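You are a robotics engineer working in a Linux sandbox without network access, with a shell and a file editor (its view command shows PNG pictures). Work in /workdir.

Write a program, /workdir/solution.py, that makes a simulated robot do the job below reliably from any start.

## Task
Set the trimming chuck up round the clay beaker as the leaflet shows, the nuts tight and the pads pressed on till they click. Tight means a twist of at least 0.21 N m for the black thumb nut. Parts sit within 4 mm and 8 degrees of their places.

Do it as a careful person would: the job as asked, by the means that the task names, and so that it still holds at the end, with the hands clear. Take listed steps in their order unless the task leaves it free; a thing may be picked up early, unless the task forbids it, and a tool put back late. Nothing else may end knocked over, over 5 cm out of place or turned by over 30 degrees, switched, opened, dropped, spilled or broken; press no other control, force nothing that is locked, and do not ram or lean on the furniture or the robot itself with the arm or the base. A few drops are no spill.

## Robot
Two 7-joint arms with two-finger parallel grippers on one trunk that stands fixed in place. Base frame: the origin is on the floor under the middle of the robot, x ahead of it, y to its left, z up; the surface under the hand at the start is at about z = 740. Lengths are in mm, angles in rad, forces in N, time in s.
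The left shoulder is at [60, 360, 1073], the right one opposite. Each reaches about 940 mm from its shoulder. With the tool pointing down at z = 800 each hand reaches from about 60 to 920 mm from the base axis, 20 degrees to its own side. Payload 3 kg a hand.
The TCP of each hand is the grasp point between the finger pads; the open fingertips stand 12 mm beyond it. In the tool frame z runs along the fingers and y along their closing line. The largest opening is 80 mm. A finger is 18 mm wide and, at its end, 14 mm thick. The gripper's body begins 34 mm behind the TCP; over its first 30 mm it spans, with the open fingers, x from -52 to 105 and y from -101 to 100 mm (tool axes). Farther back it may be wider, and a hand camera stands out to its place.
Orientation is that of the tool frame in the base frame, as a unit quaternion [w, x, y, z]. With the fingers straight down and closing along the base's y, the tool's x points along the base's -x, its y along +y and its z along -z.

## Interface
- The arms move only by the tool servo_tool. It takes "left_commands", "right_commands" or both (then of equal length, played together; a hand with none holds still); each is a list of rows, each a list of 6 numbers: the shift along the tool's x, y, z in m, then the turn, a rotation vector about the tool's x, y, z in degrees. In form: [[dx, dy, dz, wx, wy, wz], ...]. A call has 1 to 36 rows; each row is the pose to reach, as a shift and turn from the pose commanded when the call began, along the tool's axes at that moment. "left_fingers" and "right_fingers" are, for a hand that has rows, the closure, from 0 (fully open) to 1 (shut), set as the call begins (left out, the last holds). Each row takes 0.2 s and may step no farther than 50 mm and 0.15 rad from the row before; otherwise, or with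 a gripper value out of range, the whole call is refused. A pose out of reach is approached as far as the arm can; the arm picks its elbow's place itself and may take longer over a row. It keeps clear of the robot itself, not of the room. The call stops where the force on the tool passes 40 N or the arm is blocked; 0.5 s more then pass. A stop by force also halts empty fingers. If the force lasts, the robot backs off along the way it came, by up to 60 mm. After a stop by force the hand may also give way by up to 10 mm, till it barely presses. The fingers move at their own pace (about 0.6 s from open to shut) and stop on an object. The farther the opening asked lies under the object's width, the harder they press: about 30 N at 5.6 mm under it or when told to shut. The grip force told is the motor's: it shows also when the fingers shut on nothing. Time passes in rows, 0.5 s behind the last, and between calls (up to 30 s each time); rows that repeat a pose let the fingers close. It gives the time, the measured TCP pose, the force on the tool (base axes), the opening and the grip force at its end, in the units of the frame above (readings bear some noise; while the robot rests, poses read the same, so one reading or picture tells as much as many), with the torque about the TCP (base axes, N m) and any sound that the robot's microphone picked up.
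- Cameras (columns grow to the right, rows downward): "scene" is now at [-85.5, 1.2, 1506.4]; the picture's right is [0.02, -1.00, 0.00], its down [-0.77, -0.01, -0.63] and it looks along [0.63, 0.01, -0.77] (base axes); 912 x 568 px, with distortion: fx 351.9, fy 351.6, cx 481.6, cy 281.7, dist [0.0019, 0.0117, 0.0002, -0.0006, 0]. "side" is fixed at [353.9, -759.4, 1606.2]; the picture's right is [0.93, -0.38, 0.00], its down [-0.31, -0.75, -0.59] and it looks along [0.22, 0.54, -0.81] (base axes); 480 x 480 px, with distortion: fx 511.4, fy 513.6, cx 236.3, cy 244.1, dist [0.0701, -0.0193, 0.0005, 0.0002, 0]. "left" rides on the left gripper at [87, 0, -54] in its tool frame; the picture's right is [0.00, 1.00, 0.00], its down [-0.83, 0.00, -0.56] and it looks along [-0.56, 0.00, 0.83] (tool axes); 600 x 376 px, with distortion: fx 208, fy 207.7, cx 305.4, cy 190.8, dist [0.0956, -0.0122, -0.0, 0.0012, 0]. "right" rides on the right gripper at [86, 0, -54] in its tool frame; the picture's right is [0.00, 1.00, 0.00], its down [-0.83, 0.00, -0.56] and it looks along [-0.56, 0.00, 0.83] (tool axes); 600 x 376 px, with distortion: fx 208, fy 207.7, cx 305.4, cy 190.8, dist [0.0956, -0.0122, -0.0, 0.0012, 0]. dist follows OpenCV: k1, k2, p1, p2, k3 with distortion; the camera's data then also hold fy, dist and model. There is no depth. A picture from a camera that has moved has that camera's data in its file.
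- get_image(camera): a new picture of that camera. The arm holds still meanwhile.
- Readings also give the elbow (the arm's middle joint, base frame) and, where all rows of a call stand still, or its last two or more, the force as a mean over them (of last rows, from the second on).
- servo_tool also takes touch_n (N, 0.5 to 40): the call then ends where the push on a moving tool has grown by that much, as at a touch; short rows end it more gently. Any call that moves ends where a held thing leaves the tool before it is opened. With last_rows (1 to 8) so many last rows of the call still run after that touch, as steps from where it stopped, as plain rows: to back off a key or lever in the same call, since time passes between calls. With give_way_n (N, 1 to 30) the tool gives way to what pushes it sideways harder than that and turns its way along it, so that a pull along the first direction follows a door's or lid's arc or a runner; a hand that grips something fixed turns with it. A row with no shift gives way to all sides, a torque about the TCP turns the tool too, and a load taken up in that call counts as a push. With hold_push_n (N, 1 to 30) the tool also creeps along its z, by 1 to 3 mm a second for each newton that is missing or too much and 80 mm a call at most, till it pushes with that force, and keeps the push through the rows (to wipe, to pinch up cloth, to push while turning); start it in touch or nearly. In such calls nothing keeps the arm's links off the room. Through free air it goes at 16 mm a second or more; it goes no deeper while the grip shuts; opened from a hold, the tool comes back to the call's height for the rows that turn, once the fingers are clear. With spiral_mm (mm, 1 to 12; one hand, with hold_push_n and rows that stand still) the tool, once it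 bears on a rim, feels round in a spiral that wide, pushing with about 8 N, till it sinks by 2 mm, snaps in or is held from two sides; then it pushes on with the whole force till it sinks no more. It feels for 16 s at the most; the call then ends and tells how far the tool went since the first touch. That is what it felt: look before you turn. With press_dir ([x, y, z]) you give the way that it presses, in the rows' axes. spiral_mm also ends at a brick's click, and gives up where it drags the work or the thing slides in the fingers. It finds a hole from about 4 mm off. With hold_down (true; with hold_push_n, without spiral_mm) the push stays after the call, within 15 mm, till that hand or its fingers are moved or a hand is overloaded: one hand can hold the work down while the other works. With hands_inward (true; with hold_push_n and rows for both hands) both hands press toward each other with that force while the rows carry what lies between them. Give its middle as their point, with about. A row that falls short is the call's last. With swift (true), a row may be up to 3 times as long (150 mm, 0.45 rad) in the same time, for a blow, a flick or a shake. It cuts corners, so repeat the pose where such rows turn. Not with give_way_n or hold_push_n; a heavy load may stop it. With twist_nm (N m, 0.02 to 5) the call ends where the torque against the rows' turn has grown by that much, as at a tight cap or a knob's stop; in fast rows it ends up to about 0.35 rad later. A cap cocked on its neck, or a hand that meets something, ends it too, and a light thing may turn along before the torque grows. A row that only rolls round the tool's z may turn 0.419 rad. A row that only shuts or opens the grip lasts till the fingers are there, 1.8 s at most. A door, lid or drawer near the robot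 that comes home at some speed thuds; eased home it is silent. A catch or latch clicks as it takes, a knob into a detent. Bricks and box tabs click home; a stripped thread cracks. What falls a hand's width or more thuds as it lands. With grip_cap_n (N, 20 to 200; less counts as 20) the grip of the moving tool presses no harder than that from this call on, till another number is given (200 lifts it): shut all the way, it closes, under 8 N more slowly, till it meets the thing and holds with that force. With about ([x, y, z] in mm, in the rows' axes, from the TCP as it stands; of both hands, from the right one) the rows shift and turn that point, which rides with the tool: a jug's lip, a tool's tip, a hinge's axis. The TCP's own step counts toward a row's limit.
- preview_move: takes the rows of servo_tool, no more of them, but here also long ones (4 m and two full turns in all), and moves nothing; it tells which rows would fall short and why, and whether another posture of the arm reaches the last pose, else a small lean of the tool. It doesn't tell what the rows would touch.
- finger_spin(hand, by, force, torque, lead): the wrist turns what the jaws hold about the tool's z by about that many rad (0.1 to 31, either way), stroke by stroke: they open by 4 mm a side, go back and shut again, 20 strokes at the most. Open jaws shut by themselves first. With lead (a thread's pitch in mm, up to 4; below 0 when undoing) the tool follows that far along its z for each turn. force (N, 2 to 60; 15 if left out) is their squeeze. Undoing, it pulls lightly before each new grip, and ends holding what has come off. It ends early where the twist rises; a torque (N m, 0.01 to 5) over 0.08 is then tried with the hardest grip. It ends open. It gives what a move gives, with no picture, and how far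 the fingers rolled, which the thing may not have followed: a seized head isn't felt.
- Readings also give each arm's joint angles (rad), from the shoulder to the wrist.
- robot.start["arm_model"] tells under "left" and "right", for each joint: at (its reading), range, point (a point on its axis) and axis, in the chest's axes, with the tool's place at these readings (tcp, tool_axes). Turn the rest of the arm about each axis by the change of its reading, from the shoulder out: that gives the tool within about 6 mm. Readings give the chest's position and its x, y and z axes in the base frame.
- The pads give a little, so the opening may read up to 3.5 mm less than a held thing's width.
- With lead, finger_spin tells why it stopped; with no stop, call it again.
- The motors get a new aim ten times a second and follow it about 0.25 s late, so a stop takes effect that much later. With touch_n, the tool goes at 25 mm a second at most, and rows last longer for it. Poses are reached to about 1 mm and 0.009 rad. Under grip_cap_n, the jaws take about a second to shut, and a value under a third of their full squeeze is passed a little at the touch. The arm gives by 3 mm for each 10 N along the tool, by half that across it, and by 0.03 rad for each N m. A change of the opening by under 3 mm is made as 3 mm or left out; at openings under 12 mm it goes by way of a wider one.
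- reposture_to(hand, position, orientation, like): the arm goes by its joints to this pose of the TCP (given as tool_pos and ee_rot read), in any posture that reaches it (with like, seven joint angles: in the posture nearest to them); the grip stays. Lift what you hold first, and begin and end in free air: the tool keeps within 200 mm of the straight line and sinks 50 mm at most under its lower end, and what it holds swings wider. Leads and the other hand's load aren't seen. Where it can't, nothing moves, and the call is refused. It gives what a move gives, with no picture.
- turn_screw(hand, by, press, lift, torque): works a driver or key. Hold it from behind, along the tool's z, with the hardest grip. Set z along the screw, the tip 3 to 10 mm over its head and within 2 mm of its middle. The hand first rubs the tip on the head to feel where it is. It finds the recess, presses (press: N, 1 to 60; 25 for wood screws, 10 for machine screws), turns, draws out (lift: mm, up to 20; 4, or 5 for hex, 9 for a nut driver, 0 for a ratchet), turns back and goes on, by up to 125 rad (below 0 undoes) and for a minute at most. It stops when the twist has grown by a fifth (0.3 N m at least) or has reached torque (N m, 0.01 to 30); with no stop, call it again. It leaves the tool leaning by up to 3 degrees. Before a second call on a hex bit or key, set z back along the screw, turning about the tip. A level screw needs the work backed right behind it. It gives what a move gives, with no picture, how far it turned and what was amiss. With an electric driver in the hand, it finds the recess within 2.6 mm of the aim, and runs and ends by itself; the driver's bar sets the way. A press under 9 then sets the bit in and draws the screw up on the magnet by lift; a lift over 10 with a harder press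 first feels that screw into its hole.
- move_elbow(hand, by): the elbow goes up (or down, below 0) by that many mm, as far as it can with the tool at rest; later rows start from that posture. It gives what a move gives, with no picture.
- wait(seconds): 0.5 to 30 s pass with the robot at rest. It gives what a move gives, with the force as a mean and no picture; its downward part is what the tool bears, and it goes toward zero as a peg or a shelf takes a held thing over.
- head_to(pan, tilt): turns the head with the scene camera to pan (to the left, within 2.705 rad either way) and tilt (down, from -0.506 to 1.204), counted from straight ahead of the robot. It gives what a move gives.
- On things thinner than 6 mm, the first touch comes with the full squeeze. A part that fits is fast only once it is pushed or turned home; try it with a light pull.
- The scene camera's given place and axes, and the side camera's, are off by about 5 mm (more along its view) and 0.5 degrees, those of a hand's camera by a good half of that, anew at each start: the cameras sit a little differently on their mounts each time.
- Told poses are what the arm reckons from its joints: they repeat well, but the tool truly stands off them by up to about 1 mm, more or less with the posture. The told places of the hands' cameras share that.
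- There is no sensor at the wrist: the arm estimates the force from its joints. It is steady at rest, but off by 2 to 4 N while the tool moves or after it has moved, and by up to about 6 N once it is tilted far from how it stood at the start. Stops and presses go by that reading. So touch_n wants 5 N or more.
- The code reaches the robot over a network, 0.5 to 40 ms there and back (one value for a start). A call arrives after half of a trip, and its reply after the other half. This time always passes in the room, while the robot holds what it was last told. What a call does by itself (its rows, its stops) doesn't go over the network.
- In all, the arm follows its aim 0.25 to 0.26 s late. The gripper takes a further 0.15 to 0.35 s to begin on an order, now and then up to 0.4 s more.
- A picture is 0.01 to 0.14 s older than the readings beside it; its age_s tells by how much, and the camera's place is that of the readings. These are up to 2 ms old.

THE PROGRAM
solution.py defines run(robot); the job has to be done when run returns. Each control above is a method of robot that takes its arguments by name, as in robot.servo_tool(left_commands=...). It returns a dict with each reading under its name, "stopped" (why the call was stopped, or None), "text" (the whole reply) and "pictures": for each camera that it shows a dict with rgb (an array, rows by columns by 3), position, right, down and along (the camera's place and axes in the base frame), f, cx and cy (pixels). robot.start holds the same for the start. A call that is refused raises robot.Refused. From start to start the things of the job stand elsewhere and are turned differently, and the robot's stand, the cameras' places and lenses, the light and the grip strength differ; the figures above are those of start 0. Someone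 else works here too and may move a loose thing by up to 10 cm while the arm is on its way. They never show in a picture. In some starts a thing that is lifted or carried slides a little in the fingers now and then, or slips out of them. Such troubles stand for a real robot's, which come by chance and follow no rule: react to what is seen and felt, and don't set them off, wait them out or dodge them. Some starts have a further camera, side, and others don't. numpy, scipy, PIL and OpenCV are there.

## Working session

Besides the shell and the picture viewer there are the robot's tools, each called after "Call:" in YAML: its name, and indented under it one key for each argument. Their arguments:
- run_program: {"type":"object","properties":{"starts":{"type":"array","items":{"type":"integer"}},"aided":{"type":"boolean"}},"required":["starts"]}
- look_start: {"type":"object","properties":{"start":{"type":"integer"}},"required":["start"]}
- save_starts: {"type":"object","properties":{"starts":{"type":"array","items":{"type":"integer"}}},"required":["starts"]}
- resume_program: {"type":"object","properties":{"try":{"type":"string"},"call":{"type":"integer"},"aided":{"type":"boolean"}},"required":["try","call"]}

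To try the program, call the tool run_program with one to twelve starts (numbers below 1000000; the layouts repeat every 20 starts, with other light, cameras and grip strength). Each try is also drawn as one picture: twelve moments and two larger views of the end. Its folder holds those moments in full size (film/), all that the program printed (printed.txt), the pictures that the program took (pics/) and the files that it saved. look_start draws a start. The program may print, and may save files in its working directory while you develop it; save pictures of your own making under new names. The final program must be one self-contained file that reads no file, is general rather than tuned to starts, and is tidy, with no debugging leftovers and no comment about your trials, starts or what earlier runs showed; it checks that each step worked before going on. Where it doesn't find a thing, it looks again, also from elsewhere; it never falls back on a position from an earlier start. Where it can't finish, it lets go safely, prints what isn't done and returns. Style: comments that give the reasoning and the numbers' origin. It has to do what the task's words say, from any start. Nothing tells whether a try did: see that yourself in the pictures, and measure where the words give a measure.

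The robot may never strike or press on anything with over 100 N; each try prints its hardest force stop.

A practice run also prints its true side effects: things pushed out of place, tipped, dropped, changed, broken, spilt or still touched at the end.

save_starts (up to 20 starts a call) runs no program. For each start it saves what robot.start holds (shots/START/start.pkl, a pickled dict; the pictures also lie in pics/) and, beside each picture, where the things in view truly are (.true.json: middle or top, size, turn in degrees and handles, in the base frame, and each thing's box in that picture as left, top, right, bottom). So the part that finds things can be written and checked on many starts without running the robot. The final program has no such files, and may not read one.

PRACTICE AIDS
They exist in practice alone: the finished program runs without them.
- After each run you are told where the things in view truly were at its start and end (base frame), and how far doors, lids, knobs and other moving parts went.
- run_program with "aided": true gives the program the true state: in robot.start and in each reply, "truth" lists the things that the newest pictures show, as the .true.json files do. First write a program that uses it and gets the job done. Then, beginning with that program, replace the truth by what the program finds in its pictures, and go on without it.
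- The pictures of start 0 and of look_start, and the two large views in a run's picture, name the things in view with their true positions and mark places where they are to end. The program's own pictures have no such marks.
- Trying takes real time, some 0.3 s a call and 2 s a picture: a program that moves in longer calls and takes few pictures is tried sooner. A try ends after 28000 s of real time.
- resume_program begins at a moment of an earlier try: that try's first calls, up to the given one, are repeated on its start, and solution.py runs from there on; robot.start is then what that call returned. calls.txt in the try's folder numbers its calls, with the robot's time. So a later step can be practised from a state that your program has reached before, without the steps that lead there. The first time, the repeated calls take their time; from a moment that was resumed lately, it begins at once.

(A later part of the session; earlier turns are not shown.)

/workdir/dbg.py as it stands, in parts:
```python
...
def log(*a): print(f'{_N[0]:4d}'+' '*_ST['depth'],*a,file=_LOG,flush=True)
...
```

```bash
cd /workdir && cat src/30_vision.py; cat dbg.py slip.py flip.py rep.py
```

```text
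# ----------------------------------------------------------------------------
# Fitting shapes to pictures
# ----------------------------------------------------------------------------

# Edges are sought in brightness and two colour differences. The latter count more,
# because shadows and wood grain hardly show in them.
EDGE_CHANNELS = np.array([[0.3, 0.5, 0.2], [0.9, -0.9, 0.0], [-0.4, -0.4, 0.8]], np.float32)


def told_camera(picture):
    axes = np.column_stack([picture['right'], picture['down'], picture['along']])
    return pose(picture['position'], Rotation.from_matrix(axes).as_matrix())


def sample(image, uv):
    """The image at sub-pixel places, for any array of places."""
    flat = uv.reshape(-1, 2).astype(np.float32)
    padded = np.resize(flat, (-(-len(flat) // 1024), 1024, 2))
    values = cv2.remap(image, padded, None, cv2.INTER_LINEAR, borderMode=cv2.BORDER_REPLICATE)
    return values.reshape((-1,) + image.shape[2:])[:len(flat)].reshape(uv.shape[:-1] + image.shape[2:])


def hidden(eye, points, bodies, margin=-0.3):
    """Which points, seen from the eye, lie behind one of the bodies, or come within the margin of doing so."""
    result = np.zeros(len(points), bool)
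    length = np.linalg.norm(eye - points, axis=1)
    way = (eye - points) / length[:, None]
    for body in bodies:
        along = np.sum((body.middle - points) * way, 1)
        miss = np.linalg.norm(points + along[:, None] * way - body.middle, axis=1)
        reach = body.shape.radius + max(margin, 0)
        ask = np.flatnonzero((miss < reach) & (along > -reach) & ~result)
        if len(ask):
            first = np.maximum(along[ask] - reach, 1.0 + 2 * max(margin, 0))
            last = np.maximum(np.minimum(along[ask] + reach, length[ask]), first)
            t = np.linspace(first, last, min(int(reach) + 8, 90), axis=1)
            path = points[ask, None] + t[..., None] * way[ask, None]
            result[ask] = body.distance(path, within=max(margin, 0) + 0.1).min(1) < margin
    return result


class View:
    """A picture with its camera; for a hand's camera also the tool's pose and the fingers, which hide things."""

    def __init__(self, picture, tool=None, mount=None, opening=0.0, white=np.ones(3)):
        self.frame = told_camera(picture) if tool is None else tool @ mount
        self.tool, self.opening, self.white, self.tints = tool, opening, white, {}
        self.screens = [] if tool is None else [Body(fingers(round(opening)), tool)]
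        self.focal = np.array([picture['f'], picture.get('fy', picture['f'])])
        self.centre = np.array([picture['cx'], picture['cy']])
        self.lens = np.array(picture.get('dist', np.zeros(5)), float)
        self.rgb = np.asarray(picture['rgb'])
        self.size = np.array(self.rgb.shape[1::-1])
        self.channels = cv2.GaussianBlur(self.rgb.astype(np.float32) @ EDGE_CHANNELS.T, (0, 0), 0.6)

    @property
    def eye(self):
        return self.frame[:3, 3]

    def project(self, points):
        p = to_local(self.frame, points)
        x, y = (p[..., i] / np.maximum(p[..., 2], 1e-3) for i in (0, 1))
        k1, k2, p1, p2, k3 = self.lens
        r2 = np.minimum(x * x + y * y, 4.0)  # the lens's polynomial folds back far outside the picture
        gain = 1 + r2 * (k1 + r2 * (k2 + r2 * k3))
        x, y = np.clip(x, -4, 4), np.clip(y, -4, 4)
        bent = [x * gain + 2 * p1 * x * y + p2 * (r2 + 2 * x * x), y * gain + 2 * p2 * x * y + p1 * (r2 + 2 * y * y)]
        return np.stack(bent, -1) * self.focal + self.centre

    def on_level(self, height):
        """For each pixel, the point of this level that lies behind it."""
        flat = (np.mgrid[:self.size[0], :self.size[1]].T - self.centre) / self.focal
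        flat = cv2.undistortPoints(flat.reshape(-1, 1, 2), np.eye(3), self.lens).reshape(flat.shape)
        rays = flat @ self.frame[:3, :2].T + self.frame[:3, 2]
        return self.eye + rays * (height - self.eye[2]) / np.minimum(rays[..., 2:], -1e-3)

    def likeness(self, colour):
        """A picture of how well each pixel fits the colour."""
        key = colour, tuple(self.white)
        if key not in self.tints:
            logs = np.log(cv2.GaussianBlur(self.rgb.astype(np.float32), (0, 0), 0.8) / self.white + 6)
            red, yellow = logs[..., 0] - logs[..., 1], logs[..., 1] - logs[..., 2]
            wood = (np.abs(red - 0.17) < 0.08) & (np.abs(yellow - 0.22) < 0.13)
            light = logs[..., 1] - np.median(logs[..., 1][wood] if wood.mean() > 0.02 else logs[..., 1])
            self.tints[key] = COLOURS[colour](red, yellow, light).astype(np.float32)
        return self.tints[key]

    def cover(self, bodies, grown=0):
        """A picture that is 1 where these bodies would be seen."""
        mask = np.zeros(self.size[::-1], np.uint8)
        for body in bodies:
            for points in body.shape.hulls:
                points = to_world(body.frame, points)
                points = points[to_local(self.frame, points)[:, 2] > 5]
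                if len(points) > 2:
                    cv2.fillConvexPoly(mask, cv2.convexHull(np.round(8 * self.project(points)).astype(np.int32)), 1, shift=3)
        return cv2.dilate(mask, np.ones((2 * grown + 1,) * 2)) if grown else mask

    def contains(self, uv, margin=3):
        return ((uv > margin) & (uv < self.size - 1 - margin)).all(-1)

    def facing_edges(self, body, coarse):
        """Indices of the edge samples that the body shows to this camera."""
        edges = body.shape.edges(coarse)
        toward = to_local(body.frame, self.eye) - edges[:, :3]
        first, second = (np.sum(toward * edges[:, i:i + 3], 1) > 0 for i in (6, 9))
        index = np.flatnonzero(np.where(edges[:, 12] == CREASE, first | second, first ^ second))
        return index[~hidden(self.eye, to_world(body.frame, edges[index, :3]), [body])]

    def visible_edges(self, body, others=(), coarse=False):
        """Those of them that are in the picture and that nothing hides."""
        index = self.facing_edges(body, coarse)
        points = to_world(body.frame, body.shape.edges(coarse)[index, :3])
        keep = self.contains(self.project(points))
        keep[keep] = ~hidden(self.eye, points[keep], [*others, *self.screens], margin=0.7)
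        return index[keep]

    def edge_clarity(self, body, shifts, mask):
        """How clear a step lies under each of the body's edge samples, for each shift of it; NaN where none can be seen."""
        edges = body.shape.edges(True)[self.facing_edges(body, True)]
        points, ahead = to_world(body.frame, edges[:, :3]), to_world(body.frame, edges[:, :3] + edges[:, 3:6])
        normal = unit(self.project(ahead) - self.project(points))[:, ::-1] * (1, -1)
        uv = self.project(points + shifts[:, None])
        first, second = (sample(self.channels, uv + side * normal) for side in (1.2, -1.2))
        step = np.linalg.norm(first - second, axis=-1) / ((first[..., 0] + second[..., 0]) / 2 + 25)
        return np.where(self.contains(uv) & (sample(mask, uv) == 0), step ** 2 / (step ** 2 + 0.1 ** 2), np.nan)

    def edge_marks(self, frame, edges, reach):
        """Looks across each edge sample for the picture's edge, about `reach` pixels either way.

        Gives the sample's place, the pixels that it crosses per mm of motion (a vector),
        the pixels to go, and how clear that edge is, from 0 to 1.
        """
        points = to_world(frame, edges[:, :3])
        uv = self.project(points)
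        slopes = np.stack([self.project(points + 0.1 * axis) - uv for axis in (X, Y, Z)], -1) / 0.1
        tangent = unit(np.einsum('nij,nj->ni', slopes, edges[:, 3:6] @ frame[:3, :3].T))
        normal = tangent[:, ::-1] * (1, -1)
        count = int(np.ceil(4 * reach)) + 3
        offsets = np.arange(-count, count + 1) * 0.5
        line = uv[:, None] + offsets[:, None] * normal[:, None]
        profile = sum(sample(self.channels, line + side * tangent[:, None]) for side in (-1, 0, 1)) / 3
        # A step counts relative to the brightness round it, so shaded edges weigh as lit ones do.
        step = np.linalg.norm(profile[:, 2:] - profile[:, :-2], axis=2) / (profile[..., 0].mean(1)[:, None] + 25)
        peak = (step[:, 1:-1] >= step[:, 2:]) & (step[:, 1:-1] > step[:, :-2])
        merit = peak * np.sqrt(step[:, 1:-1]) * np.exp(-0.5 * (offsets[2:-2] / reach) ** 2)
        best, rows = merit.argmax(1), np.arange(len(points))
        before, top, after = (step[rows, best + i] for i in range(3))
        offset = offsets[best + 2] + 0.25 * np.clip((after - before) / np.maximum(2 * top - before - after, 1e-6), -1, 1)
        clarity = peak[rows, best] * top ** 2 / (top ** 2 + 0.05 ** 2)
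        return points, np.einsum('ni,nij->nj', normal, slopes), offset, clarity


def motion_rows(points, gain, origin):
    """Pixels crossed per mm of shift along, and per degree of turn about, the base axes at the origin."""
    return np.column_stack([gain, np.radians(np.cross(points - origin, gain))])


def moved(frame, motion, origin):
    rotation = turn(motion[3:])
    return pose(origin + motion[:3] + rotation @ (frame[:3, 3] - origin), rotation @ frame[:3, :3])


def robust_solve(rows, offsets, clarity, reach, stiffness, strain):
    """Least squares in which stray edges fade out and springs hold the motion near -strain."""
    motion = np.zeros(rows.shape[1])
    for scale in (1.0, 0.7, 0.5, 0.4):
        # Neighbouring samples err together, so each counts as a measure of only 1.2 pixels' worth.
        weights = clarity / (1 + ((offsets - rows @ motion) / (scale * reach)) ** 2) ** 2 / 1.2 ** 2
        weighted = rows.T * weights
        motion = np.linalg.solve(weighted @ rows + stiffness, weighted @ offsets - stiffness @ strain)
    return motion, weighted @ rows + stiffness


def springs(shift, rotation, axes=np.eye(3)):
    """Stiffness of a belief that is good to so many mm along, and degrees about, these axes."""
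    result = np.zeros((6, 6))
    for block, spread in ((slice(0, 3), shift), (slice(3, 6), rotation)):
        result[block, block] = axes / np.broadcast_to(spread, 3) ** 2 @ axes.T
    return result


def strain_of(frame, rest, middle):
    """How far a body has shifted and turned from its pose of rest, at its middle."""
    return np.r_[to_world(frame, middle) - to_world(rest, middle), turn_vector(frame[:3, :3] @ rest[:3, :3].T)]


def fit(body, views, stiffness, others=(), reaches=(3, 2, 1.3, 1), coarse=False, rest=None):
    """The body, moved till its edges lie on those of the pictures. Springs tie it to where it was."""
    rest = body.frame if rest is None else rest
    body, edges = Body(body.shape, body.frame, body.kind), body.shape.edges(coarse)
    for reach in reaches:
        marks = [view.edge_marks(body.frame, edges[index], reach)
                 for view in views if len(index := view.visible_edges(body, others, coarse))]
        if not marks:
            break
        points, gain, offsets, clarity = (np.concatenate(column) for column in zip(*marks))
        motion, _ = robust_solve(motion_rows(points, gain, body.middle), offsets, clarity, reach, stiffness,
                                 strain_of(body.frame, rest, body.shape.middle))
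        body.frame = moved(body.frame, motion, body.middle)
    return body


def agreement(body, views, others=(), coarse=False, slack=0.7):
    """The share of the body's visible edges that the pictures bear out, to about `slack` pixels."""
    edges = body.shape.edges(coarse)
    marks = [view.edge_marks(body.frame, edges[index], 2 * slack)[2:]
             for view in views if len(index := view.visible_edges(body, others, coarse))]
    if not marks:
        return 0.0
    offsets, clarity = (np.concatenate(column) for column in zip(*marks))
    return np.sum(clarity * np.exp(-0.5 * (offsets / slack) ** 2)) / (len(offsets) + 5)


def calibrate(views, mount, plate):
    """The true mount of a hand camera and the plate's pose, from views of the plate and the fingers.

    The fingers tie the camera to the tool; the plate, seen from several sides, fixes its turn.
    """
    told, first = mount, pose((*plate.frame[:2, 3], PLATE_TOP), turn(Z, heading(plate.frame[:3, 0])))
    stiffness = linalg.block_diag(springs(3, 0.25), springs((8, 8, 0.07), (0.03, 0.03, 3)))
    plate, edges = Body(PLATE, first), PLATE.edges()

    def camera_rows(view, points, gain):
        rows = -motion_rows(points, gain, view.eye)
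        return (rows.reshape(-1, 3) @ view.tool[:3, :3]).reshape(-1, 6)

    def finger_match(shift):
        total = 0
        for view in views:
            view.frame = view.tool @ mount
            _, _, offsets, clarity = view.edge_marks(view.tool @ pose(-shift), finger_edges(view.opening), 1.5)
            total += np.sum(clarity * np.exp(-0.5 * (offsets / 1.2) ** 2))
        return total

    for stage, reach in enumerate((9, 7, 5, 4, 3, 2, 2, 1.5, 1.2, 1, 1)):
        if stage == 5:
            # The fingers' lines lie close together, so first try shifts across the line of sight.
            trials = [mount[:3, :3] @ (a, b, 0) for a in np.arange(-4, 4.1) for b in np.arange(-6, 6.1)]
            mount = shifted(mount, max(trials, key=finger_match))
        rows, offsets, clarity = [], [], []
        for view in views:
            view.frame = view.tool @ mount
            points, gain, offset, clear = view.edge_marks(plate.frame, edges[view.visible_edges(plate)], reach)
            rows.append(np.hstack([camera_rows(view, points, gain), motion_rows(points, gain, plate.frame[:3, 3])]))
            offsets.append(offset)
            clarity.append(clear)
            if stage >= 5:
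                points, gain, offset, clear = view.edge_marks(view.tool, finger_edges(view.opening), reach)
                rows.append(np.hstack([camera_rows(view, points, gain), np.zeros((len(points), 6))]))
                offsets.append(offset)
                clarity.append(3 * clear)
        strain = np.r_[strain_of(mount, told, np.zeros(3)), strain_of(plate.frame, first, np.zeros(3))]
        motion, _ = robust_solve(np.vstack(rows), np.concatenate(offsets), np.concatenate(clarity), reach, stiffness, strain)
        mount = moved(mount, motion[:6], mount[:3, 3])
        plate.frame = moved(plate.frame, motion[6:], plate.frame[:3, 3])
    for view in views:
        view.frame = view.tool @ mount
    return mount, plate


# ---- development logging (not part of the final program)
import sys as _sys, time as _time, pickle as _pickle
np.set_printoptions(precision=1,suppress=True,linewidth=200)
_LOG=open('log.txt','w'); _N=[0,0]; _ST={'depth':0,'truth':None}
def log(*a): print(f'{_N[0]:4d}'+' '*_ST['depth'],*a,file=_LOG,flush=True)
def _nm(x):
    if isinstance(x,Plan): return f'{x.arm.side} {x.part.kind.name} at {x.part.middle} cost {x.cost:.1f} lean {angle(x.pick[:3,2],-Z):.0f} b {angle((inverse(x.part.frame)@x.pick)[:3,2],-Z):.0f} open {x.opening} to {x.frame[:3,3]}'
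    if isinstance(x,Body): return f'{x.kind.name if x.kind else "-"}{x.middle} t{angle(x.axis,Z):.0f}'
    if isinstance(x,Arm): return x.side
    if isinstance(x,Place): return f'{x.kind.name}@{x.frame[:3,3]}'
    if isinstance(x,(float,np.floating)): return f'{x:.2f}'
    if isinstance(x,(View,np.ndarray)): return ''
    return str(x)[:60]
def _wrap(cls,name):
    f=getattr(cls,name)
    def g(self,*a,**k):
        log('>',name,*map(_nm,a)); _ST['depth']+=1; t=_time.process_time()
        try:
            r=f(self,*a,**k)
            if r is not None: log('=',_nm(r),*([_nm(a[0])] if name=='inspect' else []),*_AG[:4]); _AG.clear()
            return r
        except Exception as e: log('!!',repr(e),*_AG[:6]); _AG.clear(); raise
        finally: _ST['depth']-=1
    setattr(cls,name,g)
for _n in ('take_stock','inspect','calibrate'): _wrap(Lookout,_n)
for _n in ('move_toward','take','put','confirm','tighten','press_pad','fit_pad','set_aside','lay_down'): _wrap(Job,_n)
def _tight(self,nut,place,f=Job.tighten):
    _ST['st']=[]
    try: return f(self,nut,place)
    finally: log('strokes',''.join(_ST['st']),'nut z',nut.frame[2,3].round(1))
Job.tighten=_tight
def _look(self,arm,*more,f=Job.look_at_chuck):
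    b=[x.frame.copy() for x in (self.bench.plate,*more) if x.shape]; v=f(self,arm,*more); B=self.bench
    o=B.things()+([arm.held()] if arm.load else [])
    log('chuck',*[f'{x.kind.name if x.kind else "plate"} {strain_of(x.frame,f0,x.shape.middle)} a{agreement(x,[v],[y for y in o if y is not x]):.2f}' for x,f0 in zip(dict.fromkeys(x for x in (B.plate,*more) if x.shape),b)])
    return v
Job.look_at_chuck=_look
def _hold(self,arm,view,f=Job.measure_hold):
    b=arm.load.frame; f(self,arm,view); h=arm.held(); t=''
    if h.kind is PAD: h.shape=Shape(Squashed(*PAD.shape.solids, arm.load.frame[1, :3], min(arm.opening / PAD.width, 1)))
    if _ST['truth']:
        c=min(_ST['truth'],key=lambda t:np.linalg.norm(h.middle-t.get('centre',(0,0,0)))); t=f"truth {h.middle-c['centre']} tilt {angle(h.axis,Z):.1f}/{c.get('tilt')}" if np.linalg.norm(h.middle-c['centre'])<15 else ''
    log('hold',strain_of(arm.load.frame,b,h.shape.middle),f'a{agreement(h,[view]):.2f}',t)
Job.measure_hold=_hold
def _score(self,body,views,f=Search.score):
    r=f(self,body,views)
    if _sys._getframe(1).f_code.co_name=='take': log('last look',f'{r:.2f}',_nm(body))
    return r
Search.score=_score
_AG=[]
def _agree(*a,f=agreement,**k):
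    r=f(*a,**k); n=[_sys._getframe(i).f_code.co_name for i in (1,2)]
    if n[0]=='confirm' or n[0]=='<listcomp>' and n[1]=='confirm' or 'tighten' in n and n[0]=='<lambda>' or n[0]=='calibrate': _AG.append(f'{r:.2f}@{a[0].frame[2,3]:.0f}')
    return r
agreement=_agree
class _Robot:
    def __init__(s,r): s.r=r; s.start=r.start; s.Refused=r.Refused
    def __getattr__(s,name):
        def g(**k):
            _N[0]+=1
            r=getattr(s.r,name)(**k)
            if 'truth' in r: _ST['truth']=r['truth']
            if name=='get_image':
                _N[1]+=1; h=k['camera']; p=r['pictures'][h]
                if h!='scene' and _ST.get('job'):
                    J=_ST['job']; a=J.arms[h=='right']; B=J.bench
                    if _N[1]%80==0: _ST['pk']=open(f'views{_N[1]}.pkl','wb')
                    _pickle.dump(dict(by=[b.frame for b in B.bystanders if b.shape is LEAFLET],pic={x:y for x,y in p.items() if x!='rgb'},jpg=cv2.imencode('.png',np.asarray(p['rgb']))[1],side=h,mount=a.mount,told=a.told_mount,white=a.white,opening=a.opening,truth=r.get('truth'),
                        load=a.load and (a.load.kind.name,a.load.frame),plate=B.plate.frame,board=B.board,loose=[(b.kind.name,b.frame) for b in B.loose],fitted=[(b.kind.name,b.frame) for b in B.fitted],n=_N[0]),_ST['pk']); _ST['pk'].flush()
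                log('. pic',_N[1],h); return r
            h='left' if 'left_commands' in k or k.get('hand')=='left' else 'right'
            ex=[l[:150] for l in r['text'].split('\n') if l.startswith(('heard','stopped')) or 'spiral' in l or 'short' in l or 'touch' in l]
            o={x:(round(y,2) if isinstance(y,float) else y) for x,y in k.items() if not x.endswith('commands') and x!='press_dir'}
            if 'twist_nm' in k: _ST.setdefault('st',[]).append('S' if r['stopped'] else '-')
            if name!='head_to': log('.',name[:5],h[0],len(k.get(h+'_commands',[])),f"t{r['t']:.0f}",np.array(r[h+'_tool_pos']),'F',np.array(r[h+'_force']),f"Tz{r[h+'_torque'][2]:.2f} w{r[h+'_opening']} y{heading(qp(r[h+'_ee_rot'])[:,1])-90:.2f}",o or '',ex or '')
            return r
        return g
def qp(q): return Rotation.from_quat([*q[1:],q[0]]).as_matrix()
def _init(self,robot,f=Lookout.__init__): f(self,robot); _ST['job']=self; _ST['pk']=open('views.pkl','wb')
Lookout.__init__=_init
def run(robot,f=run):
    t=_time.process_time()
    f(_Robot(robot)); print('calls',_N,'cpu',round(_time.process_time()-t))

# ---- development only: lets parts go at random points of their way, to practise the recovery
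_P=0.3
def _put(self,arm,place,spin=np.eye(4),f=Job.put):
    rng=_ST.setdefault('rng',np.random.default_rng(int(abs(self.robot.start['left_tool_pos'][0])*10)+int(self.robot.start['pictures']['left']['rgb'].sum())))
    _ST['slip']=None
    if rng.random()<_P and not _ST.get('just'):
        _ST['slip']=dict(at=(place.frame@spin@inverse(arm.load.frame))[:2,3],d=rng.choice([3,rng.uniform(10,100),rng.uniform(10,100),rng.uniform(100,400)]),late=rng.random()<.5)
    _ST['just']=bool(_ST['slip'])
    try: return f(self,arm,place,spin)
    finally: _ST['slip']=None
Job.put=_put
def _play(self,poses,opening=None,f=Arm.play,**o):
    s=_ST.get('slip')
    if self.load and s:
        idx=[i for i,p in enumerate(poses) if np.linalg.norm(p[:2,3]-s['at'])<s['d']]
        if idx and s['d']==3 and s['late']: s['late']=False
        elif idx:
            k=len(poses)-1 if s['d']==3 or idx[0]==0 else max(idx[0]-2,0)
            if k: f(self,poses[:k])
            kind=self.load.kind; self.load=None; log('INJECT',kind.name,f"d{s['d']:.0f}",self.tool[:3,3])
            f(self,poses[k:k+4],kind.width+8); self.robot.wait(seconds=1.0); f(self,[self.tool],0); raise Slipped('injected '+kind.name)
    return f(self,poses,opening,**o)
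Arm.play=_play

# ---- development only: turns some parts upside down first, to practise turning them back
_P=0.15
def _bearings(self,f=Lookout.get_bearings):
    global _P
    f(self); p,_P=_P,0
    self.persist(self.set_aside,self.may_topple)
    rng=np.random.default_rng(int(self.robot.start['pictures']['right']['rgb'].sum()))
    for i in rng.permutation(5)[:2]:
        kind=(NUT,PAD,SPINNER,CONE,BEAKER)[i]; log('FLIP',kind.name)
        try:
            for k in range(2):
                part=[b for b in self.bench.loose if b.kind is kind][-1]
                if k==0 and angle(part.axis,Z)>50: continue
                plan=next(plans_to_shift(self.bench,self.arms,part,turn(Y,180) if k else on_side(part)),None)
                if plan is None: log('FLIP no plan',k); break
                self.take(plan); self.lay_down(plan); self.take_stock()
        except Mishap as e: self.empty_hands(); self.take_stock()
    if rng.random()<0.6:
        post=[b for b in self.bench.loose if b.kind is POST][0]; post.frame,post.either_way=reversed_pose(post,X).frame,False; log('FLIP post')
    log('FLIP done'); _P=p
Lookout.get_bearings=_bearings
# compact anomaly report of run logs
import sys,glob,re,numpy as np
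for pat in sys.argv[1:]:
  for d in sorted(glob.glob(f'runs/{pat}*')):
    try: L=open(d+'/log.txt').read().split('\n')
    except FileNotFoundError: print(d,'no log'); continue
    print('==',d); last=''; st=[]; insp={}; snap=[]; conf={}
    for i,l in enumerate(L):
        n=l[:4].strip(); t=l[4:].strip()
        if t.startswith('> take '): last=t[7:].split(' at ')[0]+' '+re.search(r'lean.* b \d+',t).group(0)
        if t.startswith('!!') and not L[i-1][4:].strip().startswith('!!'): print(' ',n,last,t[:200])
        if t.startswith('> lay_down'): print(' ',n,t[:130])
        if t.startswith('hold'):
            v=np.array(re.search(r'\[(.*?)\]',t).group(1).split(),float); a=float(re.search(r' a([\d.]+)',t).group(1)); m=re.search(r'truth \[(.*?)\] tilt ([\d.]+)/(\d+)',t)
            e=np.array(m.group(1).split(),float)-(.7,0,-.5) if m else np.zeros(3)
            if np.linalg.norm(v[:3])>1.8 or np.linalg.norm(v[3:])>3 or a<.42 or np.linalg.norm(e)>2 or m and abs(float(m.group(2))-float(m.group(3)))>3: print(' ',n,last,t)
        if t.startswith('chuck'):
            v=np.array(re.search(r'\[(.*?)\]',t).group(1).split(),float); a=min(map(float,re.findall(r' a([\d.]+)',t)))
            if np.linalg.norm(v[:3])>2 or a<.38: print(' ',n,last,t)
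        if 'spiral' in t: print(' ',n,last,'spiral',t[t.find("['"):][:120])
        elif 'stopped in' in t and 'twist_nm' not in t: print(' ',n,last,t[:230])
        if 'heard' in t:
            if 'snap' in t: snap.append(re.search(r"hold_push_n': (\d+)",t).group(1) if 'hold_push' in t else '?')
            else: print(' ',n,last,t[t.find("['"):][:100])
        if t.startswith('strokes'): st.append(t[8:].replace(' nut z ','@'))
        m=re.match(r'= (0\.\d+|-0\.\d+) ([a-z ]+)\[',t)
        if m: insp.setdefault(m.group(2),[]).append(float(m.group(1)))
        m=re.match(r'= ([a-z ]+)\[.*? (0\.\d+)@',t)
        if m: conf.setdefault(m.group(1),[]).append(float(m.group(2)))
    print('  nuts',*st,'snap',*snap,'| insp',*[f'{k[-4:]}{min(v):.2f}' for k,v in insp.items() if min(v)<.6],'| conf',*[f'{k[-4:]}{min(v):.2f}' for k,v in conf.items() if min(v)<.5],'| elbow',sum('move_' in l and '. ' in l[:14] for l in L))
```

```bash
cd /workdir && grep -v "^ *[0-9]* *\. " runs/027_start112/log.txt | grep -n "post\|FLIP\|INJECT\|take_stock\|fit_pad" | cut -c1-190 | head -190
```

```text
5:  23 > take_stock
26: 128  > inspect post[ 605.1 -215.1  787. ] t0
27: 135   = 0.65 post[ 605.2 -215.4  787. ] t0
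28: 135  > inspect post[ 605.1 -270.1  787. ] t0
29: 141   = 0.66 post[ 605.2 -270.4  787. ] t0
30: 141  > inspect post[ 605.1 -325.1  787. ] t0
31: 147   = 0.60 post[ 605.  -325.5  787. ] t0
46: 198 FLIP pad
47: 198 FLIP no plan 0
48: 198 FLIP beaker
59: 228 > take_stock
60: 228 FLIP no plan 1
61: 228 FLIP post
62: 228 FLIP done
153: 419   INJECT washer d300 [ 530.6 -245.1  848.1]
156: 422 > take_stock
222: 866 > move_toward post@[557.8 -24.6 782.3]
223: 866  > take right post at [ 605.2 -270.4  787. ] cost 0.4 lean 0 b 0 open 22 to [557.8 -24.6 782.3]
224: 872   last look 0.57 post[ 605.1 -270.4  787. ] t0
225: 877  > put right post@[557.8 -24.6 782.3] 
230: 889  > confirm right post@[557.3 -25.1 781.9]
232: 891   = post[557.7 -25.4 816.9] t1 0.62@782 0.55@785 0.55@789 0.54@792
233: 891  = post[557.7 -25.4 816.9] t1
234: 891 > move_toward post@[493.5  10.9 782. ]
235: 891  > take right post at [ 605.  -325.5  787. ] cost 0.5 lean 0 b 0 open 22 to [493.5  10.9 782. ]
236: 896   last look 0.67 post[ 605.3 -325.5  787. ] t0
237: 901  > put right post@[493.5  10.9 782. ] 
242: 913  > confirm right post@[493.   10.7 781.7]
244: 915   = post[493.6  11.4 816.7] t0 0.71@782 0.63@785 0.59@789 0.60@792
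245: 915  = post[493.6  11.4 816.7] t0
246: 915 > move_toward post@[494.5 -61.9 781.8]
247: 915  > take right post at [ 605.2 -215.4  787. ] cost 4.2 lean 60 b 120 open 22 to [ 432.6 -255.4  767.4]
248: 921   last look 0.76 post[ 605.5 -215.1  787. ] t180
249: 926  > lay_down right post at [ 605.5 -215.1  787. ] cost 4.2 lean 60 b 120 open 22 to [ 432.6 -255.4  767.4]
250: 926   > put right post@[ 432.6 -255.4  767.4] 
255: 938   > inspect post[ 450.1 -225.1  767.4] t90
256: 944    = 0.59 post[ 460.5 -206.7  756.2] t90
257: 944 > move_toward post@[494.1 -62.5 782.9]
258: 944  > take right post at [ 460.5 -206.7  756.2] cost 1.3 lean 10 b 80 open 22 to [ 419.8 -207.6  756.8]
259: 948   last look 0.61 post[ 461.  -206.7  756.3] t90
260: 953  > lay_down right post at [ 461.  -206.7  756.3] cost 1.3 lean 10 b 80 open 22 to [ 419.8 -207.6  756.8]
261: 953   > put right post@[ 419.8 -207.6  756.8] 
266: 965   > inspect post[ 450.1 -225.1  756.8] t90
267: 971    = 0.55 post[ 450.  -223.9  755.9] t87
268: 971 > move_toward post@[493.8 -61.8 783. ]
269: 971  > take right post at [ 450.  -223.9  755.9] cost 14.6 lean 37 b 50 open 22 to [493.8 -61.8 783. ]
270: 976   last look 0.46 post[ 449.8 -223.6  755.9] t87
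271: 981  > put right post@[493.8 -61.8 783. ] 
272: 983   !! Slipped('the post slipped out of the fingers')
273: 983  !! Slipped('the post slipped out of the fingers')
274: 983 > take_stock
275:1003  > inspect post[ 476.5 -261.8  757.8] t89
276:1011   = 0.48 post[ 477.  -262.3  757.4] t89
277:1011 > move_toward post@[493.8 -61.8 783. ]
278:1011  > take right post at [ 477.  -262.3  757.4] cost 15.2 lean 39 b 50 open 22 to [493.8 -61.8 783. ]
279:1015   last look 0.51 post[ 476.3 -262.5  757.4] t89
280:1020  > put right post@[493.8 -61.8 783. ] 
281:1023   !! Slipped('the post slipped out of the fingers')
282:1023  !! Slipped('the post slipped out of the fingers')
283:1023 > take_stock
284:1042  > inspect post[ 478.5 -242.4  756.6] t89
285:1050   = 0.53 post[ 479.6 -242.   757.2] t90
286:1050 > move_toward post@[493.8 -61.8 783. ]
287:1050  > take right post at [ 479.6 -242.   757.2] cost 16.6 lean 40 b 50 open 22 to [493.8 -61.8 783. ]
288:1054   last look 0.51 post[ 479.6 -242.5  757.2] t90
289:1059  > put right post@[493.8 -61.8 783. ] 
290:1062   INJECT post d3 [499.7 -78.8 914. ]
291:1067  > confirm right post@[493.8 -61.8 783. ]
293:1069   > inspect post[494.6 -61.8 817.4] t0 post[495.3 -62.3 820.9] t1 post[495.1 -61.7 824.4] t0 post[495.4 -61.8 827.9] t1 post[495.2 -61.7 831.4] t1 post[495.9 -62.5 834.9] t2 post[49
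294:1075    = 0.36 post[494.6 -61.8 817.4] t0 0.11@782 0.10@786 0.05@789 0.09@793
295:1075   !! Mishap('the post is not plainly in its place')
296:1075  !! Mishap('the post is not plainly in its place')
297:1075 > take_stock
298:1095  > inspect post[577.7 -35.5 803.8] t91
299:1105   = 0.48 post[591.3 -35.4 803.5] t90
300:1105 > move_toward post@[495.1 -61.8 782.4]
301:1105  > take right post at [591.3 -35.4 803.5] cost 3.3 lean 25 b 110 open 22 to [600.5 157.4 758.2]
302:1110   last look 0.48 post[591.3 -35.4 803.5] t90
303:1116   > inspect post[591.3 -35.4 803.5] t90
304:1126    = 0.39 post[576.6 -34.5 804.9] t90
305:1126   !! Mishap('the fingers did not get round the post')
306:1126  !! Mishap('the fingers did not get round the post')
307:1126 > take_stock
308:1126 > move_toward post@[495.1 -61.8 782.4]
309:1126  > take right post at [576.6 -34.5 804.9] cost 2.8 lean 20 b 70 open 22 to [600.5 157.4 756.8]
310:1129   last look 0.38 post[576.  -34.7 804.9] t90
311:1135   > inspect post[576.  -34.7 804.9] t90
312:1145    = 0.35 post[576.8 -33.2 802.3] t88
313:1145   !! Mishap('the fingers did not get round the post')
314:1145  !! Mishap('the fingers did not get round the post')
315:1145 > take_stock
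316:1145 > move_toward post@[495.1 -61.8 782.4]
317:1145  > take right post at [576.8 -33.2 802.3] cost 3.5 lean 27 b 70 open 22 to [539.8 192.4 757. ]
318:1148   last look 0.10 post[576.4 -33.3 802.4] t92
319:1148   > inspect post[576.8 -33.2 802.3] t92
320:1158    = 0.37 post[582.4 -34.4 804.1] t89
321:1158   !! Mishap('the post is not where it was')
322:1158  !! Mishap('the post is not where it was')
323:1158 > take_stock
324:1158 > move_toward post@[495.1 -61.8 782.4]
325:1158  > take right post at [582.4 -34.4 804.1] cost 2.5 lean 19 b 110 open 22 to [600.5 157.4 756.8]
326:1164   last look 0.24 post[582.3 -34.7 804.1] t91
327:1164   > inspect post[582.4 -34.4 804.1] t91
328:1174    = 0.42 post[583.3 -34.3 804.4] t89
329:1184   > inspect post[583.3 -34.3 804.4] t89
330:1194    = 0.38 post[582.9 -34.3 804. ] t90
331:1194   !! Mishap('the fingers did not get round the post')
332:1194  !! Mishap('the fingers did not get round the post')
333:1194 > take_stock
334:1194 > move_toward post@[495.1 -61.8 782.4]
335:1194  > take right post at [582.9 -34.3 804. ] cost 2.7 lean 20 b 71 open 22 to [600.7 157.8 757.3]
336:1197   last look 0.26 post[583.4 -34.5 804. ] t90
337:1197   > inspect post[582.9 -34.3 804. ] t90
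338:1207    = 0.36 post[581.3 -33.4 803.4] t88
339:1216   > inspect post[581.3 -33.4 803.4] t88
340:1225    = 0.07 post[581.3 -33.4 803.4] t88
341:1225   !! Mishap('the fingers did not get round the post')
342:1225  !! Mishap('the fingers did not get round the post')
343:1225 > take_stock
344:1244  > inspect post[557.6 -89.8 786.6] t87
345:1252   = 0.31 post[557.6 -89.8 786.6] t87
346:1273  > inspect post[465.2  29.7 788.7] t90
347:1282   = 0.41 post[465.2  29.7 788.7] t90
348:1302  > inspect post[559.5 -87.2 786.7] t88
349:1309   = 0.44 post[560.2 -86.1 785.2] t87
350:1309 > move_toward post@[495.1 -61.8 782.4]
351:1309  > take right post at [560.2 -86.1 785.2] cost 8.5 lean 57 b 30 open 22 to [495.1 -61.8 782.4]
352:1314   last look 0.33 post[560.1 -86.4 785.2] t87
353:1319  > put right post@[495.1 -61.8 782.4] 
370:1376  > confirm right post@[495.1 -61.3 782.3]
372:1378   = post[495.3 -61.7 817.3] t0 0.64@782 0.55@786 0.48@789 0.46@793
373:1378  = post[495.3 -61.7 817.3] t0
374:1378 > fit_pad post[557.6 -24.5 817.4] t1 post@[557.7 -24.3 782.4]
379:1393    chuck plate [-0.  -0.7 -0.4 -0.   0.1  0.3] a0.67 post [ 0.1  0.1 -0.4 -0.3  0.4  0.3] a0.73
381:1396    chuck plate [ 0.   0.2  0.2 -0.   0.   0. ] a0.66 post [-0.4 -0.1  0.2  0.3 -0.   0. ] a0.64
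391:1412 > fit_pad post[493.6  11.7 816.9] t0 post@[493.3  11.2 781.9]
396:1426    INJECT pad d33 [429.3 -70.8 894.1]
403:1439  > take_stock
408:1453    chuck plate [ 0.4  0.2 -0.  -0.   0.   0.1] a0.66 post [ 0.2 -0.1 -0.1 -0.3 -0.2  0.1] a0.74
410:1456    chuck plate [0.1 0.1 0.1 0.  0.  0.1] a0.66 post [ 0.2  0.1  0.1 -0.1  0.2  0.1] a0.78
420:1469 > fit_pad post[495.6 -62.4 816.5] t0 post@[495.4 -62.1 781.5]
425:1483    chuck plate [-0.3  0.   0.2  0.  -0.  -0.1] a0.75 post [-1.2  0.5  0.3  0.4 -0.4 -0.1] a0.65
427:1486    chuck plate [-0.1  0.1  0.1 -0.  -0.   0. ] a0.73 post [ 0.3  0.3  0.1 -0.3  0.   0. ] a0.70
449:1542  > move_toward post@[494.9 -61.8 781.9]
450:1542   > take right post at [494.7 -61.5 817. ] cost 3.8 lean 60 b 120 open 16 to [ 427.6 -255.4  767.5]
451:1549    last look 0.46 post[495.1 -61.5 817. ] t180
452:1554   > lay_down right post at [495.1 -61.5 817. ] cost 3.8 lean 60 b 120 open 16 to [ 427.6 -255.4  767.5]
453:1554    > put right post@[ 427.6 -255.4  767.5] 
458:1567    > inspect post[ 410.1 -225.1  767.5] t90
459:1579     = 0.31 post[ 410.1 -225.1  767.5] t90
460:1579  > move_toward post@[494.2 -63.3 782.7]
461:1579   > take_stock
462:1601    > inspect post[ 409.9 -225.7  756.4] t89
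463:1611     = 0.50 post[ 409.3 -225.8  756.6] t90
464:1611   > take right post at [ 409.3 -225.8  756.6] cost 13.0 lean 50 b 40 open 22 to [494.2 -63.3 782.7]
465:1618    last look 0.57 post[ 410.2 -225.6  756.6] t90
466:1623   > put right post@[494.2 -63.3 782.7] 
471:1637   > confirm right post@[495.6 -61.5 782.2]
473:1639    = post[495.9 -61.6 817. ] t0 0.74@782 0.56@786 0.56@789 0.55@793
474:1639   = post[495.9 -61.6 817. ] t0
479:1653    INJECT pad d18 [538.1  42.2 903.9]
486:1667  > take_stock
504:1741    chuck plate [-0.  -0.4  0.2  0.   0.  -0. ] a0.63 post [ 0.2 -0.4  0.2  0.7  0.3 -0. ] a0.68
506:1744    chuck plate [-0.1  0.2  0.2  0.   0.  -0. ] a0.59 post [-0.4  0.   0.1 -0.5 -0.3 -0. ] a0.68
528:1799  > move_toward post@[494.6 -61.6 781.4]
529:1799   > take right post at [495.1 -62.2 816.4] cost 3.7 lean 60 b 120 open 16 to [ 427.6 -255.4  767.5]
530:1806    last look 0.51 post[497.  -61.  816.4] t179
531:1811   > lay_down right post at [497.  -61.  816.4] cost 3.7 lean 60 b 120 open 16 to [ 427.6 -255.4  767.5]
532:1811    > put right post@[ 427.6 -255.4  767.5] 
537:1824    > inspect post[ 410.1 -225.1  767.5] t90
538:1836     = 0.45 post[ 406.3 -226.1  755.6] t93
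539:1836  > move_toward post@[496.1 -61.2 782.3]
540:1836   > take right post at [ 406.3 -226.1  755.6] cost 1.3 lean 23 b 70 open 22 to [ 379.8 -242.6  756.8]
541:1844    last look 0.60 post[ 406.3 -224.2  755.6] t93
542:1849   > lay_down right post at [ 406.3 -224.2  755.6] cost 1.3 lean 23 b 70 open 22 to [ 379.8 -242.6  756.8]
543:1849    > put right post@[ 379.8 -242.6  756.8] 
548:1861    > inspect post[ 410.1 -225.1  756.8] t90
549:1871     = 0.33 post[ 410.1 -225.1  756.8] t90
550:1871  > move_toward post@[496.1 -61.2 782.3]
551:1871   > take_stock
552:1892    > inspect post[ 408.3 -227.4  755.7] t88
553:1902     = 0.48 post[ 406.7 -225.5  754.7] t91
554:1902   > take right post at [ 406.7 -225.5  754.7] cost 0.4 lean 19 b 70 open 22 to [ 379.8 -242.6  756.8]
555:1909    last look 0.47 post[ 408.3 -225.3  754.8] t89
556:1914   > lay_down right post at [ 408.3 -225.3  754.8] cost 0.4 lean 19 b 70 open 22 to [ 379.8 -242.6  756.8]
557:1914    > put right post@[ 379.8 -242.6  756.8] 
562:1926    > inspect post[ 410.1 -225.1  756.8] t90
563:1937     = 0.47 post[ 408.1 -224.6  754.3] t89
564:1937  > move_toward post@[495.7 -62.7 782.2]
565:1937   > take left post at [ 408.1 -224.6  754.3] cost 1.6 lean 11 b 80 open 22 to [ 440.4 -207.6  756.8]
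```

```bash
cd /workdir && cat vw.py; cat tmp/insp.py; cat tmp/sub.py; cat runs/027_start112/printed.txt | head -40
```

```text
from dev import *
KINDS={k.name:k for k in (MAT,CONE,JAW,WASHER,NUT,POST,PAD,BEAKER,SPINNER)}
def loadv(run):
    out={}
    for name in sorted(glob.glob(f'runs/{run}/views*.pkl')):
        f=open(name,'rb')
        while True:
            try: e=pickle.load(f)
            except Exception: break
            out[e['n']]=e
    out=dict(sorted(out.items()))
    return out
def view_of(e):
    p=dict(e['pic'],rgb=cv2.imdecode(e['jpg'],1)); return View(p,told_camera(p)@inverse(e['told']),e['mount'],e['opening'],e['white'])
def bench_of(e):
    B=Bench(Body(PLATE,e['board'])); B.plate.frame=e['plate']; B.bystanders=[Body(LEAFLET,f) for f in e.get('by',())]
    B.loose=[Body(KINDS[n].shape,f,KINDS[n]) for n,f in e['loose']]; B.fitted=[Body(KINDS[n].shape,f,KINDS[n]) for n,f in e['fitted']]; return B
def held_of(e,v): return Body(KINDS[e['load'][0]].shape,v.tool@e['load'][1],KINDS[e['load'][0]])
def near(B,p): return min(B.loose+B.fitted,key=lambda b:np.linalg.norm(b.middle-p))
def tile(ims,out,cols=4,h=260):
    ims=[cv2.resize(i,(int(i.shape[1]*h/i.shape[0]),h)) for i in ims]; rows=[np.hstack(ims[i:i+cols]) for i in range(0,len(ims),cols)]; w=max(r.shape[1] for r in rows)
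    cv2.imwrite(out,np.vstack([np.pad(r,((0,0),(0,w-r.shape[1]),(0,0))) for r in rows]))
def crop(v,b,img=None,pad=25):
    uv=v.project(to_world(b.frame,b.shape.edges()[:,:3])); lo=np.maximum(uv.min(0)-pad,0).astype(int); hi=np.minimum(uv.max(0)+pad,v.size).astype(int)
    im=v.rgb[...,::-1] if img is None else np.repeat((255*img).astype(np.uint8)[...,None],3,2)
    return im[lo[1]:hi[1],lo[0]:hi[0]][::-1,::-1].copy()
from vw import *
import re
def inspections(run,names=None):
    """(kind, entries of the two views, logged score, logged middle, tilt)"""
    E=loadv(run); L=open(f'runs/{run}/log.txt').read().split('\n'); pics=[]
    for l in L:
        if '. pic' in l: pics.append(int(l[:4]))
        m=re.match(r'\s*(\d+)\s+= (-?[\d.]+) ([a-z ]+)\[(.*?)\] t(\d+)',l)
        if m and (not names or m.group(3) in names) and all(n in E for n in pics[-2:]):
            yield KINDS[m.group(3)],[E[n] for n in pics[-2:]],float(m.group(2)),np.array(m.group(4).split(),float),int(m.group(5))
def sub(f,a,b):
    f='/workdir/src/'+f; s=open(f).read(); assert s.count(a)==1,(f,a,s.count(a)); open(f,'w').write(s.replace(a,b))
Trying again: injected washer.
Trying again: the post slipped out of the fingers.
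Trying again: the post slipped out of the fingers.
Trying again: the post is not plainly in its place.
Trying again: the fingers did not get round the post.
Trying again: the fingers did not get round the post.
Trying again: the post is not where it was.
Trying again: the fingers did not get round the post.
Trying again: the fingers did not get round the post.
Trying again: the pad is not plainly in its place.
The pad has not clicked, so its post is turned over.
Trying again: the pad is not plainly in its place.
The pad has not clicked, so its post is turned over.
The pad has not clicked, so its post is turned over.
Trying again: the post is not plainly in its place.
Not finished: no post is to be found. Fitted so far: {'cork mat': 1, 'cone': 1, 'jaw': 3, 'washer': 3, 'thumb nut': 3, 'post': 2, 'pad': 2}.
calls [2508, 432] cpu 2131
```

```bash
cd /workdir && cat > tmp/lp.py <<'E'
import glob,re
for f in sorted(glob.glob('runs/0[12][0-9]_*/log.txt')):
    L=open(f).read().split('\n')
    for i,l in enumerate(L):
        m=re.search(r'> take (\w+) post at \[(.*?)\] cost ([\d.]+) lean (\d+) b (\d+)',l)
        if m and int(m.group(4))>28 and int(m.group(5))<70:
            out='?'; grip=''
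            for j in range(i+1,min(i+200,len(L))):
                if 'grip_cap' in L[j] and not grip: grip=re.search(r'\[.*?\] F \[.*?\].*? w[\d.]+',L[j]).group(0)
                if '!!' in L[j] or 'INJECT' in L[j] or '> confirm' in L[j]: out=L[j].strip()[:60]; break
            holds=[re.search(r'\[.*?\]',x).group(0) for x in L[i:j] if ' hold ' in x]
            print(f[5:17],l[:4],m.group(2),'lean',m.group(4),'b',m.group(5),grip,'|',out,len(holds),holds[:1])
E
./py tmp/lp.py | cut -c1-250; sed -n '/^ 971/,/^ 984/p' runs/027_start112/log.txt | cut -c1-220
```

```text
026_start104 1173 629.7 -84.3 786.4 lean 61 b 30 [ 642.1 -107.3  798.1] F [-0.6  0.6 -0.4] Tz0.04 w8.8 | 1227  > confirm right post@[596.1  13.4 782.8] 4 ['[11.7  0.2  2.6 -0.1 18.1  0.1]']
026_start109 1132 570.2 -31.1 787.1 lean 60 b 30 [573.  -56.9 798.1] F [1.7 0.1 0.8] Tz0.16 w9.0 | 1162  > confirm right post@[558.6  23.1 782.1] 2 ['[-0.   0.5 -0.2 -0.3  0.5  0.2]']
026_start115 1113 649.2 -20.3 788.3 lean 59 b 35 [666.4  -1.  796.8] F [-1.2 -2.4 -3.1] Tz0.07 w8.8 | 1155  > confirm left post@[594.3 -36.8 781.6] 4 ['[-0.5  0.5 -0.2 -0.1 -0.7  0.1]']
027_start100 1045  587.2 -133.2  786.6 lean 59 b 30 [ 607.4 -150.7  797. ] F [ 1.8  2.9 -3.5] Tz0.15 w8.8 | 1099  > confirm right post@[545.5 -38.2 782.8] 6 ['[0. 0. 0. 0. 0. 0.]']
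027_start100 1194 532.9 -16.  818.1 lean 59 b 0 [523.    0.8 838.2] F [-0.8  1.   0.8] Tz0.07 w9.9 | 1217  > confirm right post@[544.7 -37.8 782.4] 2 ['[-0.2  0.1 -0.7 -0.2 -1.4 -0. ]']
027_start107 1099 570.3 124.9 756.5 lean 44 b 45 [547.9 112.4 767.6] F [-2.8  0.9  4. ] Tz0.32 w9.0 | 1146  > confirm left post@[ 693.7 -112.4  782.4] 6 ['[ 0.2 -0.   0.1 -0.1  0.   0.1]']
027_start112  971  450.  -223.9  755.9 lean 37 b 50 [ 472.1 -236.9  768.6] F [ 0.8  0.  -0.5] Tz0.22 w8.8 | 983   !! Slipped('the post slipped out of the fingers') 0 []
027_start112 1011  477.  -262.3  757.4 lean 39 b 50 [ 489.1 -284.1  767.5] F [0.3 0.1 0.6] Tz0.16 w8.8 | 1023   !! Slipped('the post slipped out of the fingers') 0 []
027_start112 1050  479.6 -242.   757.2 lean 40 b 50 [ 490.7 -250.6  767.9] F [ 0.2 -0.7 -0.4] Tz0.05 w9.1 | 1062   INJECT post d3 [499.7 -78.8 914. ] 0 []
027_start112 1309 560.2 -86.1 785.2 lean 57 b 30 [ 580.9 -101.9  797.3] F [-0.2 -0.9  0.9] Tz0.11 w8.8 | 1376  > confirm right post@[495.1 -61.3 782.3] 8 ['[ 0.2 -0.2  0.   0.1  0.4 -0.1]']
027_start112 1611  409.3 -225.8  756.6 lean 50 b 40 [ 422.8 -248.9  768.1] F [0.9 0.  0.6] Tz0.22 w9.1 | 1637   > confirm right post@[495.6 -61.5 782.2] 2 ['[ 0.1  0.2 -0.3 -0.1  0.2  0.1]']
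027_start112 2080  410.8 -227.   755.5 lean 54 b 35 [ 382.6 -241.3  766.9] F [ 0.5 -1.5 -1.3] Tz0.26 w9.1 | 2110   > confirm left post@[494.1 -61.8 781.7] 2 ['[ 0.6 -0.4  0.1  0.4  1.2 -0.3]']
027_start112 2223  408.8 -225.5  755.5 lean 41 b 50 [ 410.3 -221.9  768.3] F [ 1.  -0.3 -0.7] Tz-0.29 w8.8 | 2261   > confirm right post@[495.7 -61.9 782. ] 4 ['[ 0.7 -0.  -0.3  0.2 -1.6 -0.2]']
027_start113 1103 551.8 124.8 756.8 lean 30 b 60 [583.9 125.1 768.4] F [-0.7 -0.1 -0.4] Tz-0.03 w8.8 | 1122    !! Mishap('stopped in row 4 (left hand): the force o 1 ['[ 5.5  0.1  3.7 -0.1 11.1 -0.1]']
027_start119 1055  558.2 -204.5  755.8 lean 38 b 50 [ 557.8 -191.8  768.7] F [ 2.1 -2.2  3.5] Tz-0.08 w9.0 | 1089  > confirm right post@[643.9  38.2 782.5] 3 ['[13.5 -0.5  5.2  0.1 18.4 -0.2]']
 971    . pic 134 right
 971    = 0.55 post[ 450.  -223.9  755.9] t87
 971 > move_toward post@[493.8 -61.8 783. ]
 971  > take right post at [ 450.  -223.9  755.9] cost 14.6 lean 37 b 50 open 22 to [493.8 -61.8 783. ]
 972   . servo r 5 t1671 [ 471.6 -237.   797.1] F [ 0.6 -1.2  0. ] Tz0.06 w21.8 y-32.25 {'right_fingers': 0.72} 
 973   . move_ r 0 t1672 [ 472.2 -238.3  796.6] F [ 0.6  0.2 -0.9] Tz0.08 w21.8 y-32.19 {'hand': 'right', 'by': 200} 
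 974   . servo r 1 t1673 [ 470.8 -236.2  786.7] F [ 2.6 -0.4 -0.1] Tz0.17 w21.8 y-32.05  
 975   . servo r 2 t1674 [ 470.7 -236.3  786.8] F [ 2.5 -0.5 -0.3] Tz0.17 w21.8 y-32.21  
 976   . pic 135 right
 976   last look 0.46 post[ 449.8 -223.6  755.9] t87
 977   . servo r 2 t1675 [ 472.1 -237.9  780. ] F [1.5 0.  0.1] Tz0.20 w21.8 y-32.21  
 978   . servo r 3 t1676 [ 471.1 -236.9  768.4] F [ 1.4 -0.6  0.2] Tz0.20 w21.8 y-31.65 {'touch_n': 9} 
 979   . servo r 2 t1677 [ 472.1 -237.   768.5] F [ 0.8  0.  -0.7] Tz0.22 w21.8 y-32.20  
 980   . servo r 1 t1678 [ 472.1 -236.9  768.6] F [ 0.8  0.  -0.5] Tz0.22 w8.8 y-32.20 {'grip_cap_n': 200, 'right_fingers': 1.0} 
 981   . servo r 5 t1680 [ 471.9 -236.7  794. ] F [ 1.1 -0.9 -3.3] Tz0.03 w8.8 y-32.10  
 981  > put right post@[493.8 -61.8 783. ] 
 982   . servo r 6 t1682 [ 471.8 -237.1  924. ] F [ 0.8 -0.7 -0.9] Tz0.05 w0.0 y-32.24  ['heard: thud', 'stopped in row 6 (right hand): the held thing left the tool; the commanded pose is now the measured one']
 983   . wait r 0 t1684 [ 471.9 -237.1  924. ] F [ 0.8 -0.8 -0.8] Tz0.04 w0.0 y-32.24 {'seconds': 1.5} 
 983   !! Slipped('the post slipped out of the fingers')
 983  !! Slipped('the post slipped out of the fingers')
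 983 > take_stock
 984  . servo r 7 t1686 [ 441.8 -141.4  944.2] F [ 2.2 -1.7 -0.8] Tz-0.03 w79.6 y0.04 {'right_fingers': 0.0} 
```

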